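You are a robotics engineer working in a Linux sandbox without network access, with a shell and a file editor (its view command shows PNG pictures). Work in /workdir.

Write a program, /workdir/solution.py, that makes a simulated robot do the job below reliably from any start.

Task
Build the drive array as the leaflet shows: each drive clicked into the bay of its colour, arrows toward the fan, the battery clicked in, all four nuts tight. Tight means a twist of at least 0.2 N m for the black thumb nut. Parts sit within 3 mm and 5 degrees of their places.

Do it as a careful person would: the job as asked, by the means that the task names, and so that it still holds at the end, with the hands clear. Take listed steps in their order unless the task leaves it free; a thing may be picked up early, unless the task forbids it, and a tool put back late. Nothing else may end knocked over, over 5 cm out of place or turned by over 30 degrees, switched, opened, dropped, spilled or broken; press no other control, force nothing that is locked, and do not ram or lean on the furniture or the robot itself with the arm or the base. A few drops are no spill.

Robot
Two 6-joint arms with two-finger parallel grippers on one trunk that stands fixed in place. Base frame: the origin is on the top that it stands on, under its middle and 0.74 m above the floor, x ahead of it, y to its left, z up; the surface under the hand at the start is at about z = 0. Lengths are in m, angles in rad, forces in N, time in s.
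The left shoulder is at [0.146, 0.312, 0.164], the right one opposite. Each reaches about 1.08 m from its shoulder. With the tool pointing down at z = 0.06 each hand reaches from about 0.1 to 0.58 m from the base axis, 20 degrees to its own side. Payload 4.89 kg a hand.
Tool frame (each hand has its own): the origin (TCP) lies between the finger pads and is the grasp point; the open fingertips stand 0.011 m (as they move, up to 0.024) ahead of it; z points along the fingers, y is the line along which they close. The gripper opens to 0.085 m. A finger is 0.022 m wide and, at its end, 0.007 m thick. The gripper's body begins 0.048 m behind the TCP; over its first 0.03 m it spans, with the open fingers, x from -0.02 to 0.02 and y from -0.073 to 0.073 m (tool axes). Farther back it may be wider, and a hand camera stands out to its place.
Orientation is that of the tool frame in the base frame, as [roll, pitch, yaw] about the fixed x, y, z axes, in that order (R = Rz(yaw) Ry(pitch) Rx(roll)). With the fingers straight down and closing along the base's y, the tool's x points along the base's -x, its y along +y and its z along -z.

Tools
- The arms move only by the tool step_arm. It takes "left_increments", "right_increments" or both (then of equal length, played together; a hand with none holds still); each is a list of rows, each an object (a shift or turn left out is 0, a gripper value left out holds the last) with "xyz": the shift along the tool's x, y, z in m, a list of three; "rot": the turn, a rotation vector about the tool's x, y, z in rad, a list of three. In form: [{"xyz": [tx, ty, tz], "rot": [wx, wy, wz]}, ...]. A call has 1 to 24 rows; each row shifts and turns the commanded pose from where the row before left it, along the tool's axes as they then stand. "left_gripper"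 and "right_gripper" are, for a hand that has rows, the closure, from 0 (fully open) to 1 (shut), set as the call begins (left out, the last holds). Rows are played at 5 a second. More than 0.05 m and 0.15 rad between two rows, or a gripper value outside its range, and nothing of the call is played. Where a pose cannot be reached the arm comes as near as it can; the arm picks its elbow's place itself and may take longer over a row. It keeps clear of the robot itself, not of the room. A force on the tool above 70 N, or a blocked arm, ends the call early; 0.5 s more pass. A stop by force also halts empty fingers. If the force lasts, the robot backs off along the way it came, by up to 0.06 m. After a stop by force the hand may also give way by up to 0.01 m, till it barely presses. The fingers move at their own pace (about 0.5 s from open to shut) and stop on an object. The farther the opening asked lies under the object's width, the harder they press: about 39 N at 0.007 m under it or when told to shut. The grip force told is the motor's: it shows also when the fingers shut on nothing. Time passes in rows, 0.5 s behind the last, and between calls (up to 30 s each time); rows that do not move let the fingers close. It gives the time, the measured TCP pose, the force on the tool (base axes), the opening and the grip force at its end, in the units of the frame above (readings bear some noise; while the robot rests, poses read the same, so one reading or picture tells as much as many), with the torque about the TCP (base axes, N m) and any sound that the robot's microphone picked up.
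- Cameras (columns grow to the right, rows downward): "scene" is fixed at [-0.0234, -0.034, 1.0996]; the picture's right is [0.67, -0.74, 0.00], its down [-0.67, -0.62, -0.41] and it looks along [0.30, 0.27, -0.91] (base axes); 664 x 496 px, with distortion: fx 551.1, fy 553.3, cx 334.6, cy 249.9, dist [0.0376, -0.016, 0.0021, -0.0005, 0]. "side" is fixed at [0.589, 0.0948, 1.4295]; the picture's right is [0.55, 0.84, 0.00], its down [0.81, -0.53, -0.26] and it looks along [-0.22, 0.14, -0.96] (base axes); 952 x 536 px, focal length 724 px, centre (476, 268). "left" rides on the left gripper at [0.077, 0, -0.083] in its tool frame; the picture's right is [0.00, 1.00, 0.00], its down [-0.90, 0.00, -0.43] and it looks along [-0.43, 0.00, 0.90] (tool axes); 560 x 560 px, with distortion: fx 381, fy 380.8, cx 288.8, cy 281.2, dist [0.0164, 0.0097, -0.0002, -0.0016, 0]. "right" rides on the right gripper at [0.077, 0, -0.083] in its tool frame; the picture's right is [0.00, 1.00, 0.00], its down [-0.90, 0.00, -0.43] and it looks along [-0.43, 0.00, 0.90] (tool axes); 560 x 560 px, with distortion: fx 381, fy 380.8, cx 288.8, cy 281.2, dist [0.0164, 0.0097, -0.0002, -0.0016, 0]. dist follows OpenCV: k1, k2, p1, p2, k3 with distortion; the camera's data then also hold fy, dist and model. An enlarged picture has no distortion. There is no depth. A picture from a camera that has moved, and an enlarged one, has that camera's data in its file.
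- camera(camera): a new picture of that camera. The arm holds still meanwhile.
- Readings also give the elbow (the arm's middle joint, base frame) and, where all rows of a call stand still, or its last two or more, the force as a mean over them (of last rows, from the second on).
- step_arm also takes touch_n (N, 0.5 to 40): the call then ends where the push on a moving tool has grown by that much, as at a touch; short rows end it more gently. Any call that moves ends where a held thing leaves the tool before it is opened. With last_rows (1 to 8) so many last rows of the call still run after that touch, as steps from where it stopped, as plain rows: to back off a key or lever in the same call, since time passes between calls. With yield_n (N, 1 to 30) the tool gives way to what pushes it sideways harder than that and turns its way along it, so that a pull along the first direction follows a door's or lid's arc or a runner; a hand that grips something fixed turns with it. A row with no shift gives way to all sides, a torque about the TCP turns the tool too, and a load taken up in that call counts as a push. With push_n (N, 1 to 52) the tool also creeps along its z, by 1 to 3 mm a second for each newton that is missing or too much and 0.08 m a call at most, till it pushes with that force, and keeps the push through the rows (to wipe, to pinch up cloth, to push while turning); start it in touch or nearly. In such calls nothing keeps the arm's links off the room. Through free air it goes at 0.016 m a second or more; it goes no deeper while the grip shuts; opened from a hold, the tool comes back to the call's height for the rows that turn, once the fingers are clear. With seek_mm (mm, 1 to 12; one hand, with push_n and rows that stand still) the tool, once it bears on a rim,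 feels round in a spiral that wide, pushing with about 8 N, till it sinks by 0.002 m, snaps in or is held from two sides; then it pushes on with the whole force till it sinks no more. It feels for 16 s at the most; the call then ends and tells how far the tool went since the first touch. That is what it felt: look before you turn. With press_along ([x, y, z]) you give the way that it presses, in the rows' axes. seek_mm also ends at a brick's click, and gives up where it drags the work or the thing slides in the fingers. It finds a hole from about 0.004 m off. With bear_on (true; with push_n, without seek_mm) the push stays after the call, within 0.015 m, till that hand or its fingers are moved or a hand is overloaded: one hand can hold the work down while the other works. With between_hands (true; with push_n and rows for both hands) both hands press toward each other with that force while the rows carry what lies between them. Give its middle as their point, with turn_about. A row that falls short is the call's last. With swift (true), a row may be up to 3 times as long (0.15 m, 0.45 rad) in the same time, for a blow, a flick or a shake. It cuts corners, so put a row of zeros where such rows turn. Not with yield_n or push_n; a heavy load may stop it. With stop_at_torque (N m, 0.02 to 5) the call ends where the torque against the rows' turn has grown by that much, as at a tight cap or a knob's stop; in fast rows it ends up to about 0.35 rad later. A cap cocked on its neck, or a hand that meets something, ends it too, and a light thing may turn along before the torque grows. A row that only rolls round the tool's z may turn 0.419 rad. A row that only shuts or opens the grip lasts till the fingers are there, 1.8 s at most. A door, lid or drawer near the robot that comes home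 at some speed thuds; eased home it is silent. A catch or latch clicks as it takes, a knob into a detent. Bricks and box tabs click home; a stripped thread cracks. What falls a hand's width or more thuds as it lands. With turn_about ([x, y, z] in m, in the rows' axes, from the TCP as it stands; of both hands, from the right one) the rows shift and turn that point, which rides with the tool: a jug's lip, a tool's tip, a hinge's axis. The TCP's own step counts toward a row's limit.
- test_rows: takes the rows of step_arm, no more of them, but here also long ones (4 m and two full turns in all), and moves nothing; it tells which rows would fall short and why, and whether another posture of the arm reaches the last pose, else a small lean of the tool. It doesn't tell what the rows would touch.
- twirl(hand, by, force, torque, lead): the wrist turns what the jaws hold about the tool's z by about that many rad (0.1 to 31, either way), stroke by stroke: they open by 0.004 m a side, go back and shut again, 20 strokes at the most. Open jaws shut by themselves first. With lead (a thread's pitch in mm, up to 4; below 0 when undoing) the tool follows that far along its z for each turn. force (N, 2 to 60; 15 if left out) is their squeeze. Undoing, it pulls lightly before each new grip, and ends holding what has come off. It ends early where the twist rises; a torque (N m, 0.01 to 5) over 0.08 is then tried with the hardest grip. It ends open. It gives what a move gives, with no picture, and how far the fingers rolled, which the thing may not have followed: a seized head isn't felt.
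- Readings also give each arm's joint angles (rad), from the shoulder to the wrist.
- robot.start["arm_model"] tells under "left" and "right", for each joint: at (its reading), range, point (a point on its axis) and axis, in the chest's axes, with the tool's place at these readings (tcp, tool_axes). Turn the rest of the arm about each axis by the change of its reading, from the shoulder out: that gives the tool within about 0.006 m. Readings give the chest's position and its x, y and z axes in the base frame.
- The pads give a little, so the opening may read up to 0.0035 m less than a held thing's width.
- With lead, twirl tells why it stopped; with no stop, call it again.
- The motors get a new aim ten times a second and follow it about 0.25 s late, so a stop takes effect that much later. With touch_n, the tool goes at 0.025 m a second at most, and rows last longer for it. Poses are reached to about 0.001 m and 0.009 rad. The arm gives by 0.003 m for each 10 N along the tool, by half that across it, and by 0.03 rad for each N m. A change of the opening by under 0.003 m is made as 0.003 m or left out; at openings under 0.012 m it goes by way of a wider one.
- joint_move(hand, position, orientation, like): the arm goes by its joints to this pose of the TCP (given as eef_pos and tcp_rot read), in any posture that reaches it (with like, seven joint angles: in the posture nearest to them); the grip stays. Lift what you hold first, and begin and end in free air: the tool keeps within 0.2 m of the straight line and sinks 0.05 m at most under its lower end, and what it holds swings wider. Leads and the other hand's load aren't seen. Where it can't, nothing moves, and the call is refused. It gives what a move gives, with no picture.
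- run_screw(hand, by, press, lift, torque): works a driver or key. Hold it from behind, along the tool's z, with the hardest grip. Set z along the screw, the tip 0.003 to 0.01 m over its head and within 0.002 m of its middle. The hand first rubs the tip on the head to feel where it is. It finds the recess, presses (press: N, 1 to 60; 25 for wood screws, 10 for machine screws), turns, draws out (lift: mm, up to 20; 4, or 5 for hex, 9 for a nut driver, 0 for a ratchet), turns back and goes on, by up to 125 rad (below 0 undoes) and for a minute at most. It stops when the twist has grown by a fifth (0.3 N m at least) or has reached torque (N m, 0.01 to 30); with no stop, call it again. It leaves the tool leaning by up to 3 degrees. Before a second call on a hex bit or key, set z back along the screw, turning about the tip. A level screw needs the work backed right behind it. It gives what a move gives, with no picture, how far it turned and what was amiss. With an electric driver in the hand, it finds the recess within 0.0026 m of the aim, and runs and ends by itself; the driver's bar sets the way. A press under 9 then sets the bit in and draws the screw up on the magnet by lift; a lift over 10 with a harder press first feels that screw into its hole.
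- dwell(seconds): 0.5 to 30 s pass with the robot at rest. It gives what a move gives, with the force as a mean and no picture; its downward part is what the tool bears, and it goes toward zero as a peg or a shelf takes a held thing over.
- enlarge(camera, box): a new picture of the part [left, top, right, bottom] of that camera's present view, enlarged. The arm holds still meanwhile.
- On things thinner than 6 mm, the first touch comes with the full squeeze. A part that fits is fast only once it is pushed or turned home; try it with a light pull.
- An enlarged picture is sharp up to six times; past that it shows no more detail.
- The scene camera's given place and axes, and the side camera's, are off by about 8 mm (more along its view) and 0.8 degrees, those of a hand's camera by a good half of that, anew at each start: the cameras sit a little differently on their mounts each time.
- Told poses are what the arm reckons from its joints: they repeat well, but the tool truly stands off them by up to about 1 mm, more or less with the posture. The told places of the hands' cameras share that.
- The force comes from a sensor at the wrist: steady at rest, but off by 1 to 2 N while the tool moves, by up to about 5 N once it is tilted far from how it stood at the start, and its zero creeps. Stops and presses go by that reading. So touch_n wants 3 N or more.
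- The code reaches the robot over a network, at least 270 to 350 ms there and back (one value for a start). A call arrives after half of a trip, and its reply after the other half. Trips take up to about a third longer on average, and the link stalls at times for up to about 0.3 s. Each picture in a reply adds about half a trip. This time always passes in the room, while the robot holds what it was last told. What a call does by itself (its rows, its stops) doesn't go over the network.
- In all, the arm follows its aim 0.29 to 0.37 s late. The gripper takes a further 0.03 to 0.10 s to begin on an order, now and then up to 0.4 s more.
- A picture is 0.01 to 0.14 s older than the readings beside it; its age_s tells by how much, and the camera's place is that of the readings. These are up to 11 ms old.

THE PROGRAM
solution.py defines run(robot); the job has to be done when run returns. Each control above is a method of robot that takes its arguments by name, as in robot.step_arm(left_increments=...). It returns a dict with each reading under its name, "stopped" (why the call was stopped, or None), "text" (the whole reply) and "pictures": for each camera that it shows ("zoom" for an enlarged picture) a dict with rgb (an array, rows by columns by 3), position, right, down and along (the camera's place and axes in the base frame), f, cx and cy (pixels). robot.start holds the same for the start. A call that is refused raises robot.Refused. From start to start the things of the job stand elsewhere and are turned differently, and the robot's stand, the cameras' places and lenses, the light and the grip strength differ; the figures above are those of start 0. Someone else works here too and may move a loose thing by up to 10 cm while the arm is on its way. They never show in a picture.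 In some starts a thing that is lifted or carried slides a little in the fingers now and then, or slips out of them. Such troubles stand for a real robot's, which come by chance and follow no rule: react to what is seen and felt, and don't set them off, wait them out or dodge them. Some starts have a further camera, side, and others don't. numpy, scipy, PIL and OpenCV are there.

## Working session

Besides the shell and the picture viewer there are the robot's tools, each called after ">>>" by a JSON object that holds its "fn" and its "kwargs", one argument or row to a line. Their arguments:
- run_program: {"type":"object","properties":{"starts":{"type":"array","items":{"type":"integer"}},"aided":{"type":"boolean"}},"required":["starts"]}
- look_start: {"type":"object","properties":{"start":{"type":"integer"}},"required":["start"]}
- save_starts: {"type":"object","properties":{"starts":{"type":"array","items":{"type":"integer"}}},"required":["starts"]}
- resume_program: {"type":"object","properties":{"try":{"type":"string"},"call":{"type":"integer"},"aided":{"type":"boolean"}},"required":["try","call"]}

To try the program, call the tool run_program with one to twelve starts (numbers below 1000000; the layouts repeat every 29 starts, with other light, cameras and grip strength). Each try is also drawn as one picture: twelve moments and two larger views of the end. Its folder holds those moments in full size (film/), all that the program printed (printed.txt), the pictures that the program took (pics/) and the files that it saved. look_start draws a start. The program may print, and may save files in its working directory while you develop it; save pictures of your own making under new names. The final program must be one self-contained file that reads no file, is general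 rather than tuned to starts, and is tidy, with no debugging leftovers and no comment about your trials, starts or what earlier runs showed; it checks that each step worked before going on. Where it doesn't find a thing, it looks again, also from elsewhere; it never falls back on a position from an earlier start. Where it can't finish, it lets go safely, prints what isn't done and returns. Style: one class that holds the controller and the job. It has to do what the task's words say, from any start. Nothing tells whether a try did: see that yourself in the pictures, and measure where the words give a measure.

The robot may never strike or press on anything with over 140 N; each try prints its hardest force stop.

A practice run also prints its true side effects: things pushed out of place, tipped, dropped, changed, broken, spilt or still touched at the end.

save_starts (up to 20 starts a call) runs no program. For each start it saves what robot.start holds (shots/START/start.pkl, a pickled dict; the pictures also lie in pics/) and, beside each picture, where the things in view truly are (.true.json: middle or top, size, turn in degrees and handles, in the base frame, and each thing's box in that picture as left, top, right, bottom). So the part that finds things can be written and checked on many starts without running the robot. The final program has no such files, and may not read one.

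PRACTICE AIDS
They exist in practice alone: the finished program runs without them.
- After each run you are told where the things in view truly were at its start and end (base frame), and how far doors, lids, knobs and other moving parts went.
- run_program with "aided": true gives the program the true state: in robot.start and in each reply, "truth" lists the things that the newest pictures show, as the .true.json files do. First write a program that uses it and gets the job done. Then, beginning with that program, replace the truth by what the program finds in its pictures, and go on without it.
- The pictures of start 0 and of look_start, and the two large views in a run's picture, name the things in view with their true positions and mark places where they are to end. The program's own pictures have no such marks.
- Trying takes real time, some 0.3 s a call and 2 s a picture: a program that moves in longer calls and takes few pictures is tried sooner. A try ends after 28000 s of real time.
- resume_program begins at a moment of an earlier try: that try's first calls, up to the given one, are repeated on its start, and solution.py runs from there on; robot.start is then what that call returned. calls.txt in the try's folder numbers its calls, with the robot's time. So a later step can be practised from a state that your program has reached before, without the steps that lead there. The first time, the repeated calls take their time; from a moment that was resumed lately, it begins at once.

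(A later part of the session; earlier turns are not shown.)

View /workdir/runs/007_start1/film.png

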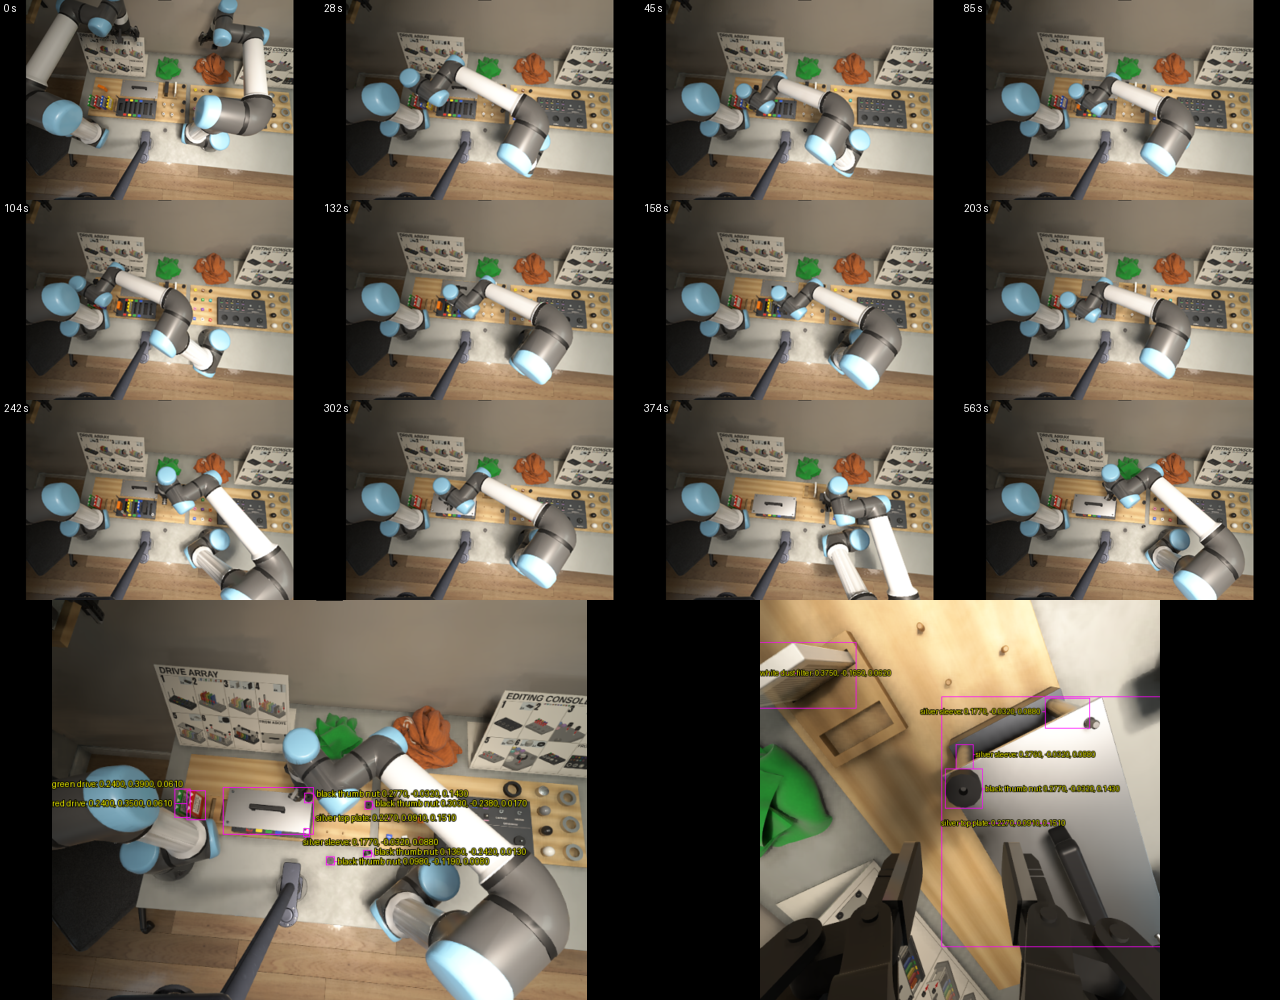

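```bash
cd /workdir; ls; cat lib0.py; cat e5.py; ls runs/007_start1/pics | head -100
```

```text
ba.npy
ba.py
ba2.py
cam0.py
e1.py
e2.py
e3.py
e4.py
e5.py
lg.sh
lib0.py
m1.py
pics
runs
sh2.py
sheet.py
shots
show_truth.py
solution.py
start0
tr.py
v
import numpy as np, time, pickle
from scipy.spatial.transform import Rotation as Rot
def down(yaw=0.0, tilt=0.0, roll=0.0):
    R=np.array([[-1,0,0],[0,1,0],[0,0,-1.0]])
    return Rot.from_euler('z',yaw).as_matrix()@R@Rot.from_euler('y',tilt).as_matrix()@Rot.from_euler('x',roll).as_matrix()
LOG=open('log.txt','w')
def log(*a): print(*a,file=LOG,flush=True)
class B:
    def __init__(s,robot):
        s.r=robot; s.last=robot.start; s.C={h:s.pose(h) for h in('left','right')}; s.pics=[]
    def pose(s,h):
        return np.array(s.last[h+'_eef_pos']),Rot.from_euler('xyz',s.last[h+'_tcp_rot']).as_matrix()
    def rows(s,p0,R0,p1,R1,step=0.045,turn=0.14,n=None):
        rv=Rot.from_matrix(R0.T@R1).as_rotvec()
        n=n or max(1,int(np.ceil(max(np.linalg.norm(p1-p0)/step,np.linalg.norm(rv)/turn))))
        out=[];R=R0
        for i in range(n):
            out.append({'xyz':(R.T@(p1-p0)/n).tolist(),'rot':(rv/n).tolist()})
            R=R@Rot.from_rotvec(rv/n).as_matrix()
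        return out
    def step(s,h,rows,grip=None,**k):
        a={h+'_increments':rows}
        if grip is not None: a[h+'_gripper']=grip
        s.last=s.r.step_arm(**a,**k); return s.last
    def move(s,h,p,R=None,grip=None,step=0.045,turn=0.14,pad=1,quiet=False,**k):
        p0,R0=s.C[h]; R=R0 if R is None else R; p=np.array(p,float)
        rows=s.rows(p0,R0,p,R,step,turn)+[{}]*pad
        s.C[h]=(p,R)
        for i in range(0,len(rows),24):
            r=s.step(h,rows[i:i+24],grip,**k)
            if r['stopped']: log('STOP',r['stopped']); s.C[h]=s.pose(h); break
        if np.linalg.norm(s.pose(h)[0]-p)>0.006: s.C[h]=s.pose(h)
        if not quiet: s.rep(h)
        return r
    def extra(s):
        return [l for l in s.last['text'].split('\n') if not l.startswith(('left_','right_','chest','clock','left joints','right joints','head pan'))]
    def rep(s,h,tag=''):
        l=s.last
        log(tag,h,'t',l['clock'],l[h+'_eef_pos'],l[h+'_tcp_rot'],'F',l[h+'_force'],'gap',l[h+'_finger_gap'],l[h+'_grip_force'],s.extra())
    def shot(s,h,box=None,cam=None):
        r=s.r.camera(camera=cam or h) if box is None else s.r.enlarge(camera=cam or h,box=[int(v) for v in box])
        p=dict(list(r['pictures'].values())[0]); p['hand']=cam or h; p['pose']=s.pose(h); p['q']=s.last[h+'_joint angles']; s.pics.append(p); s.truth=r.get('truth'); return p
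    def zoom(s,h,P,half,cam=None):
        cam=cam or h
        t,R=s.pose(cam); c=t+R@[0.077,0,-0.083]; Rc=R@np.array([[0,1,0],[-.9026,0,-.4305],[-.4305,0,.9026]]).T
        q=Rc.T@(np.array(P)-c); u=385*q[0]/q[2]+285; v=385*q[1]/q[2]+281; w=max(385*half/q[2],40)
        u=np.clip(u,w,560-w); v=np.clip(v,w,560-w)
        return s.shot(cam,[u-w,v-w,u+w,v+w])
    def aim(s,h,P,yaw,dist,tilt=0,roll=0):
        R=down(yaw,tilt,roll); al=R@[-.4305,0,.9026]; up=R@[.9026,0,.4305]
        return s.move(h,np.array(P)-dist*(al+0.25*up)-R@[0.077,0,-0.083],R,pad=2)
def run(robot):
    b=B(robot); T=robot.start['truth']; h='right'
    def th(n): return [t for t in T if t['name']==n]
    g=th('white dust filter')[0]['centre']
    c=np.array([g[0]-0.1475,g[1]+0.255,0.045])
    def cl(gap): return 1-gap/0.085
    def tru(n):
        robot.camera(camera='scene') if False else None
        log('TRUTH',[(t['centre'],t['yaw'],t['tilt']) for t in b.truth if t['name']==n])
    b.move('left',[0.45,0.40,0.40],down(0,0)); b.move('left',[0.47,0.42,0.62],down(0,0))
    b.move(h,[0.35,-0.1,0.28],down(1.5,0)); b.move(h,[0.28,0.1,0.26],down(3.14159,0))
    def slab(name,sy,high=0.235):
        t=th(name)[0]; p=np.array(t['centre']); w,_,H=t['size']; log('=====',name)
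        yaw=(np.radians(t['yaw'])+np.pi/2)%np.pi
        if yaw<0.6: yaw+=np.pi
        R=down(yaw); zg=p[2]+H/2-0.02+0.0245; L=zg-0.009
        b.move(h,[p[0],p[1],high],R,grip=cl(w+0.014))
        b.move(h,[p[0],p[1],zg+0.03],R); b.move(h,[p[0],p[1],zg],R,touch_n=6)
        b.move(h,[p[0],p[1],zg],R,grip=1,pad=2); b.shot(h)
        b.move(h,[p[0],p[1],min(high,zg+0.12)],R)
        R=down(np.pi); q=c+[0,sy,0]
        b.move(h,[q[0],q[1],0.265],R); b.move(h,q+[0,0,L+0.004],R,pad=2); b.shot(h); b.zoom(h,q+[0.03,0,0],0.025)
        r=b.move(h,q+[0,0,L-0.006],R,touch_n=4,step=0.002)
        if r['stopped']:
            b.step(h,[{}]*3,push_n=10,seek_mm=4); b.rep(h,'seek'); b.C[h]=b.pose(h)
        p=b.C[h][0]
        b.move(h,[p[0],p[1],L+0.045-0.035],touch_n=4,step=0.003)
        for i in range(5):
            p=b.C[h][0]; b.move(h,p-[0,0,0.002],pad=2)
            if b.last[h+'_force'][2]>26: break
        b.shot(h); tru(name)
        p=b.pose(h)[0]; b.move(h,b.C[h][0]+[0,0,0.005])
        b.move(h,b.C[h][0],grip=cl(w+0.008)); b.move(h,[p[0],p[1],0.25]); b.shot(h); tru(name)
    slab('orange battery',0.110,0.26)
    slab('yellow drive',0.041,0.26); slab('blue drive',-0.025,0.26)
    slab('black fan cassette',-0.064,0.26)
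    for k,t in enumerate(th('silver sleeve')):
        log('===== sleeve'); p=np.array(t['centre']); R=down(np.pi/2); zg=0.095-0.02+0.0245; L=zg-0.009
        q=c+[(-0.05,0.05)[k//2],(0.122,-0.122)[k%2],0]
        b.move(h,[p[0],p[1],0.27],R,grip=cl(0.03)); b.move(h,[p[0],p[1],zg+0.03],R); b.move(h,[p[0],p[1],zg],R,touch_n=6)
        b.move(h,[p[0],p[1],zg],R,grip=1,pad=2); b.move(h,[p[0],p[1],0.27],R)
        b.move(h,[q[0],q[1],0.27]); b.move(h,[q[0],q[1],0.156+L],pad=2); b.zoom(h,[q[0],q[1],0.15],0.02)
        r=b.move(h,[q[0],q[1],0.135+L],touch_n=4,step=0.002)
        if r['stopped']:
            b.step(h,[{}]*3,push_n=6,seek_mm=4); b.rep(h,'seek'); b.C[h]=b.pose(h)
        p=b.C[h][0]; b.move(h,[p[0],p[1],0.04+L],touch_n=5,step=0.01)
        b.move(h,b.C[h][0],grip=cl(0.026)); b.move(h,[p[0],p[1],0.27]); b.shot(h); tru('silver sleeve')
    log('===== plate'); p=np.array(th('silver top plate')[0]['centre'])-[0.0005,0,0]; zg=0.049-0.02+0.0245; L=zg-0.009
    b.move(h,[p[0],p[1],0.25],R,grip=cl(0.04)); b.shot(h); b.move(h,[p[0],p[1],zg+0.03],R); b.move(h,[p[0],p[1],zg],R,touch_n=6)
    b.move(h,[p[0],p[1],zg],R,grip=1,pad=2); b.shot(h); b.move(h,[p[0],p[1],0.22],R); b.shot(h)
    b.move(h,[c[0],c[1],0.22]); b.move(h,[c[0],c[1],0.156+L],pad=2); b.shot(h); tru('silver top plate')
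    r=b.move(h,[c[0],c[1],0.135+L],touch_n=4,step=0.002)
    if r['stopped']:
        b.step(h,[{}]*3,push_n=6,seek_mm=4); b.rep(h,'seek'); b.C[h]=b.pose(h)
    p=b.C[h][0]; b.move(h,[p[0],p[1],0.125+L],touch_n=5,step=0.003)
    b.move(h,b.C[h][0],grip=cl(0.04)); b.move(h,[p[0],p[1],0.27]); b.shot(h); tru('silver top plate')
    for k,t in enumerate([t for t in th('black thumb nut') if t['centre'][0]>0.2 and t['tilt']==0][:2]):
        log('===== nut'); p=np.array(t['centre']); zg=p[2]-0.008+0.003+0.024; L=0.027; R=down(np.pi/2)
        q=c+[(-0.05,0.05)[k],-0.122,0]
        b.move(h,[p[0],p[1],0.25],R,grip=cl(0.042)); b.move(h,[p[0],p[1],zg+0.05],R,pad=2); b.zoom(h,p,0.02); b.move(h,[p[0],p[1],zg],R,touch_n=6)
        b.move(h,[p[0],p[1],zg],R,grip=1,pad=2); b.move(h,[p[0],p[1],0.23],R)
        b.move(h,[q[0],q[1],0.23]); b.move(h,[q[0],q[1],0.156+L],pad=2); b.shot(h); b.zoom(h,[q[0],q[1],0.15],0.025)
        r=b.move(h,[q[0],q[1],0.135+L],touch_n=4,step=0.002); b.zoom(h,[q[0],q[1],0.15],0.025); tru('black thumb nut')
        for j in range(6):
            b.last=robot.twirl(hand=h,by=(6.28,31)[j>0],lead=1.0,torque=0.3); b.rep(h,'twirl'); b.C[h]=b.pose(h)
            b.shot(h); tru('black thumb nut')
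            if 'twist' in b.last['text'] or 'tight' in b.last['text']: break
        p=b.pose(h)[0]; b.move(h,[p[0],p[1],0.25]); b.shot(h); tru('black thumb nut')
000_left.json
000_left.png
000_right.json
000_right.png
000_scene.json
000_scene.png
000_side.json
000_side.png
012_right.json
012_right.png
017_right.json
017_right.png
018_zoom.json
018_zoom.png
028_right.json
028_right.png
033_right.json
033_right.png
040_right.json
040_right.png
045_right.json
045_right.png
046_zoom.json
046_zoom.png
057_right.json
057_right.png
062_right.json
062_right.png
068_right.json
068_right.png
073_right.json
073_right.png
074_zoom.json
074_zoom.png
084_right.json
084_right.png
089_right.json
089_right.png
095_right.json
095_right.png
100_right.json
100_right.png
101_zoom.json
101_zoom.png
110_right.json
110_right.png
115_right.json
115_right.png
124_zoom.json
124_zoom.png
132_right.json
132_right.png
141_zoom.json
141_zoom.png
147_right.json
147_right.png
156_zoom.json
156_zoom.png
162_right.json
162_right.png
171_zoom.json
171_zoom.png
177_right.json
177_right.png
179_right.json
179_right.png
183_right.json
183_right.png
185_right.json
185_right.png
189_right.json
189_right.png
194_right.json
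194_right.png
197_zoom.json
197_zoom.png
204_right.json
204_right.png
205_zoom.json
205_zoom.png
207_zoom.json
207_zoom.png
210_right.json
210_right.png
212_right.json
212_right.png
214_right.json
214_right.png
216_right.json
216_right.png
218_right.json
218_right.png
220_right.json
220_right.png
222_right.json
222_right.png
226_zoom.json
226_zoom.png
232_right.json
232_right.png
```

```bash
cd /workdir; cat cam0.py; cat tr.py; cat sheet.py; cat sh2.py; cat lg.sh; cat ba2.py
```

```text
import numpy as np,cv2
from scipy.spatial.transform import Rotation as Rot
class Cam:
    def __init__(s,p,corr=np.zeros(6),off=0.5):
        s.rgb=p['rgb']; R=np.array([p['right'],p['down'],p['along']]).T
        u,_,vt=np.linalg.svd(R); s.R0=u@vt; s.t0=np.array(p['position'],float)
        s.f=p['f']; s.fy=p.get('fy',p['f']); s.cx=p['cx']-off; s.cy=p['cy']-off; s.dist=np.array(p.get('dist',np.zeros(5)),float)
        s.set(corr)
    def set(s,corr):
        s.t=s.t0+s.R0@corr[:3]; s.R=s.R0@Rot.from_rotvec(corr[3:6]).as_matrix(); return s
    def proj(s,P):
        q=(np.asarray(P,float)-s.t)@s.R; x=q[...,0]/q[...,2]; y=q[...,1]/q[...,2]
        k1,k2,p1,p2,k3=s.dist; r2=x*x+y*y; g=1+k1*r2+k2*r2*r2
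        return np.stack([s.f*(x*g+2*p1*x*y+p2*(r2+2*x*x))+s.cx,s.fy*(y*g+p1*(r2+2*y*y)+2*p2*x*y)+s.cy],-1)
    def ray(s,uv):
        uv=np.asarray(uv,float); K=np.array([[s.f,0,s.cx],[0,s.fy,s.cy],[0,0,1]])
        n=cv2.undistortPoints(uv.reshape(-1,1,2),K,s.dist).reshape(uv.shape)
        return np.concatenate([n,np.ones(n.shape[:-1]+(1,))],-1)@s.R.T
    def hit(s,uv,z):
        d=s.ray(uv); return s.t+d*((z-s.t[2])/d[...,2:3])
    def ortho(s,x0,x1,y0,y1,z,res):
        X,Y=np.meshgrid(np.arange(x0,x1,res),np.arange(y0,y1,res),indexing='ij')
        uv=s.proj(np.stack([X,Y,np.full_like(X,z)],-1)).astype(np.float32)
        return cv2.remap(s.rgb,uv[...,0],uv[...,1],cv2.INTER_LINEAR)
import json,glob,sys,pickle,numpy as np
def truth(s):
    th={}
    for f in sorted(glob.glob(f'/workdir/shots/{s}/pics/*.true.json')):
        for t in json.load(open(f))['things']:
            th[(t['name'],tuple(t['centre']))]=t
    return [th[k] for k in sorted(th)]
def start(s): return pickle.load(open(f'/workdir/shots/{s}/start.pkl','rb'))
if __name__=='__main__':
  for s in range(31):
    T=truth(s); st=start(s)
    y=[t for t in T if t['name']=='yellow drive']
    print('==',s,list(st['pictures'])[3:],len(T), 'L',st['left_eef_pos'],'R',st['right_eef_pos'])
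    for nm in ['yellow drive','blue drive','red drive','green drive','orange battery','black fan cassette','white dust filter','silver top plate','silver sleeve','black thumb nut']:
        print('    ',nm[-14:].ljust(14),'; '.join('%.3f %.3f %.3f y%d t%d'%(*t['centre'],t['yaw'],t['tilt']) for t in T if t['name']==nm))
import sys,cv2,numpy as np
from tr import *
def sheet(ims,cols,out,scale=1):
    h=max(i.shape[0] for i in ims); w=max(i.shape[1] for i in ims)
    rows=(len(ims)+cols-1)//cols
    S=np.zeros((rows*h,cols*w,3),np.uint8)
    for k,i in enumerate(ims):
        S[k//cols*h:k//cols*h+i.shape[0],k%cols*w:k%cols*w+i.shape[1]]=i
    if scale!=1: S=cv2.resize(S,None,fx=scale,fy=scale,interpolation=cv2.INTER_AREA if scale<1 else cv2.INTER_CUBIC)
    cv2.imwrite(out,S)
if __name__=='__main__':
    cam=sys.argv[1]; ims=[]
    for s in sys.argv[4:]:
        im=start(s)['pictures'][cam]['rgb'][...,::-1].copy()
        cv2.putText(im,s,(5,25),0,1,(0,255,255),2); ims.append(im)
    sheet(ims,int(sys.argv[2]),sys.argv[3])
import sys,cv2,os
from sheet import sheet
# usage: sh2.py out cols scale rot180 files...
ims=[]
for f in sys.argv[5:]:
    im=cv2.imread(f)
    if sys.argv[4]=='1': im=im[::-1,::-1].copy()
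    cv2.putText(im,os.path.basename(f)[:-4],(3,14),0,0.5,(0,255,255),1); ims.append(im)
sheet(ims,int(sys.argv[2]),sys.argv[1],float(sys.argv[3]))
sed -e 's/ right t / /; s/ left t / L /' -e 's/\] \[-\?3\.1[34][0-9]*, -\?0\.0[0-9]*, /] y/' -e 's/ \[\]$//' -e '/^STOP/d' -e 's/(right hand): the force on the tool changed by as much as was asked; the commanded pose now lies on the row.s line, as far along as the tool got/TOUCH/' -e 's/, / /g' "$1"
import pickle,cv2,numpy as np,sys
from cam0 import *
from tr import truth
from scipy.optimize import least_squares
np.set_printoptions(precision=2,suppress=True,linewidth=150)
H={'red':0,'yellow':26,'green':65,'blue':113}
Y={'red':0.075,'yellow':0.042,'green':0.009,'blue':-0.024}
def load(s):
    P=pickle.load(open(f'runs/006_start{s}/cal.pkl','rb'))
    y=[t for t in truth(s) if t['name']=='yellow drive'][0]['centre']; c0=np.array([y[0]-0.01,y[1]-0.18,0])
    obs=[]
    for i,p in enumerate(P):
        c=Cam(p); hsv=cv2.cvtColor(p['rgb'],cv2.COLOR_RGB2HSV).astype(int)
        for k,(nm,h) in enumerate(H.items()):
            m=((abs((hsv[...,0]-h+90)%180-90)<(6 if nm in('yellow','red') else 12))&(hsv[...,1]>110)&(hsv[...,2]>70)).astype(np.uint8)
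            n,lab,st,ce=cv2.connectedComponentsWithStats(m)
            for j in range(1,n):
                if st[j,4]<100 or st[j,0]<4 or st[j,1]<4 or st[j,0]+st[j,2]>556 or st[j,1]+st[j,3]>556: continue
                v,u=np.nonzero(lab==j); W=c.hit(np.stack([u,v],1),0.039)
                w=np.linalg.norm(W-c.t,axis=1)**3/np.linalg.norm(c.ray(np.stack([u,v],1)),axis=1)**3
                ctr=(W*w[:,None]).sum(0)/w.sum(); ext=W.max(0)-W.min(0); d=ctr-c0
                fill=st[j,4]/cv2.contourArea(cv2.convexHull(np.stack([u,v],1).astype(np.int32)))
                if abs(d[1]-Y[nm])<0.02 and abs(abs(d[0])-0.052)<0.02 and 0.013<ext[0]<0.018 and 0.02<ext[1]<0.025 and fill>0.99:
                    obs.append((i,2*k+int(d[0]>0),c.proj(ctr),ctr,ext))
    return P,c0,obs
def fit(s,verbose=True):
    P,c0,obs=load(s); cams=[Cam(p) for p in P]
    X0=np.array([np.mean([o[3] for o in obs if o[1]==k],0) for k in range(8)])
    def res(x,detail=False):
        r=[]
        for i,k,uv,_,_ in obs:
            c=cams[i].set(x[:6] if P[i]['hand']=='left' else x[6:12])
            X=x[12:36].reshape(8,3)[k]
            r.append((c.proj(X)+x[36:38]-uv)/c.f*np.linalg.norm(X-c.t)*1000)
        return np.array(r) if detail else np.r_[np.ravel(r),x[:12]/np.tile([.004]*3+[.006]*3,2)*0.3]
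    o=least_squares(res,np.r_[np.zeros(12),X0.ravel(),0,0],x_scale=np.r_[np.full(36,1e-3),1,1])
    r=res(o.x,True)
    if verbose:
        print('start',s,len(obs),o.x[:12]*1000,o.x[36:],r.std(0)); print(((o.x[12:36].reshape(8,3)-c0)*1000).T)
        print(' '.join('%d:%.2f,%.2f'%(i,*r[[j for j,q in enumerate(obs) if q[0]==i]].mean(0)) for i in range(0,32,2) if any(q[0]==i for q in obs)))
    return P,c0,o.x
if __name__=='__main__':
    for s in (1,14,4,15): pickle.dump(fit(s),open(f'v/ba{s}.pkl','wb'))
```

```bash
cd /workdir; P=runs/007_start1/pics; python sh2.py v/a.png 4 0.85 1 $P/012_right.png $P/017_right.png $P/018_zoom.png $P/028_right.png $P/033_right.png $P/040_right.png $P/045_right.png $P/046_zoom.png $P/057_right.png $P/062_right.png $P/095_right.png $P/100_right.png; python sh2.py v/b.png 4 0.85 1 $P/101_zoom.png $P/124_zoom.png $P/177_right.png $P/179_right.png $P/183_right.png $P/185_right.png $P/189_right.png $P/197_zoom.png $P/204_right.png $P/205_zoom.png $P/207_zoom.png $P/210_right.png
```

```text
(no output)
```

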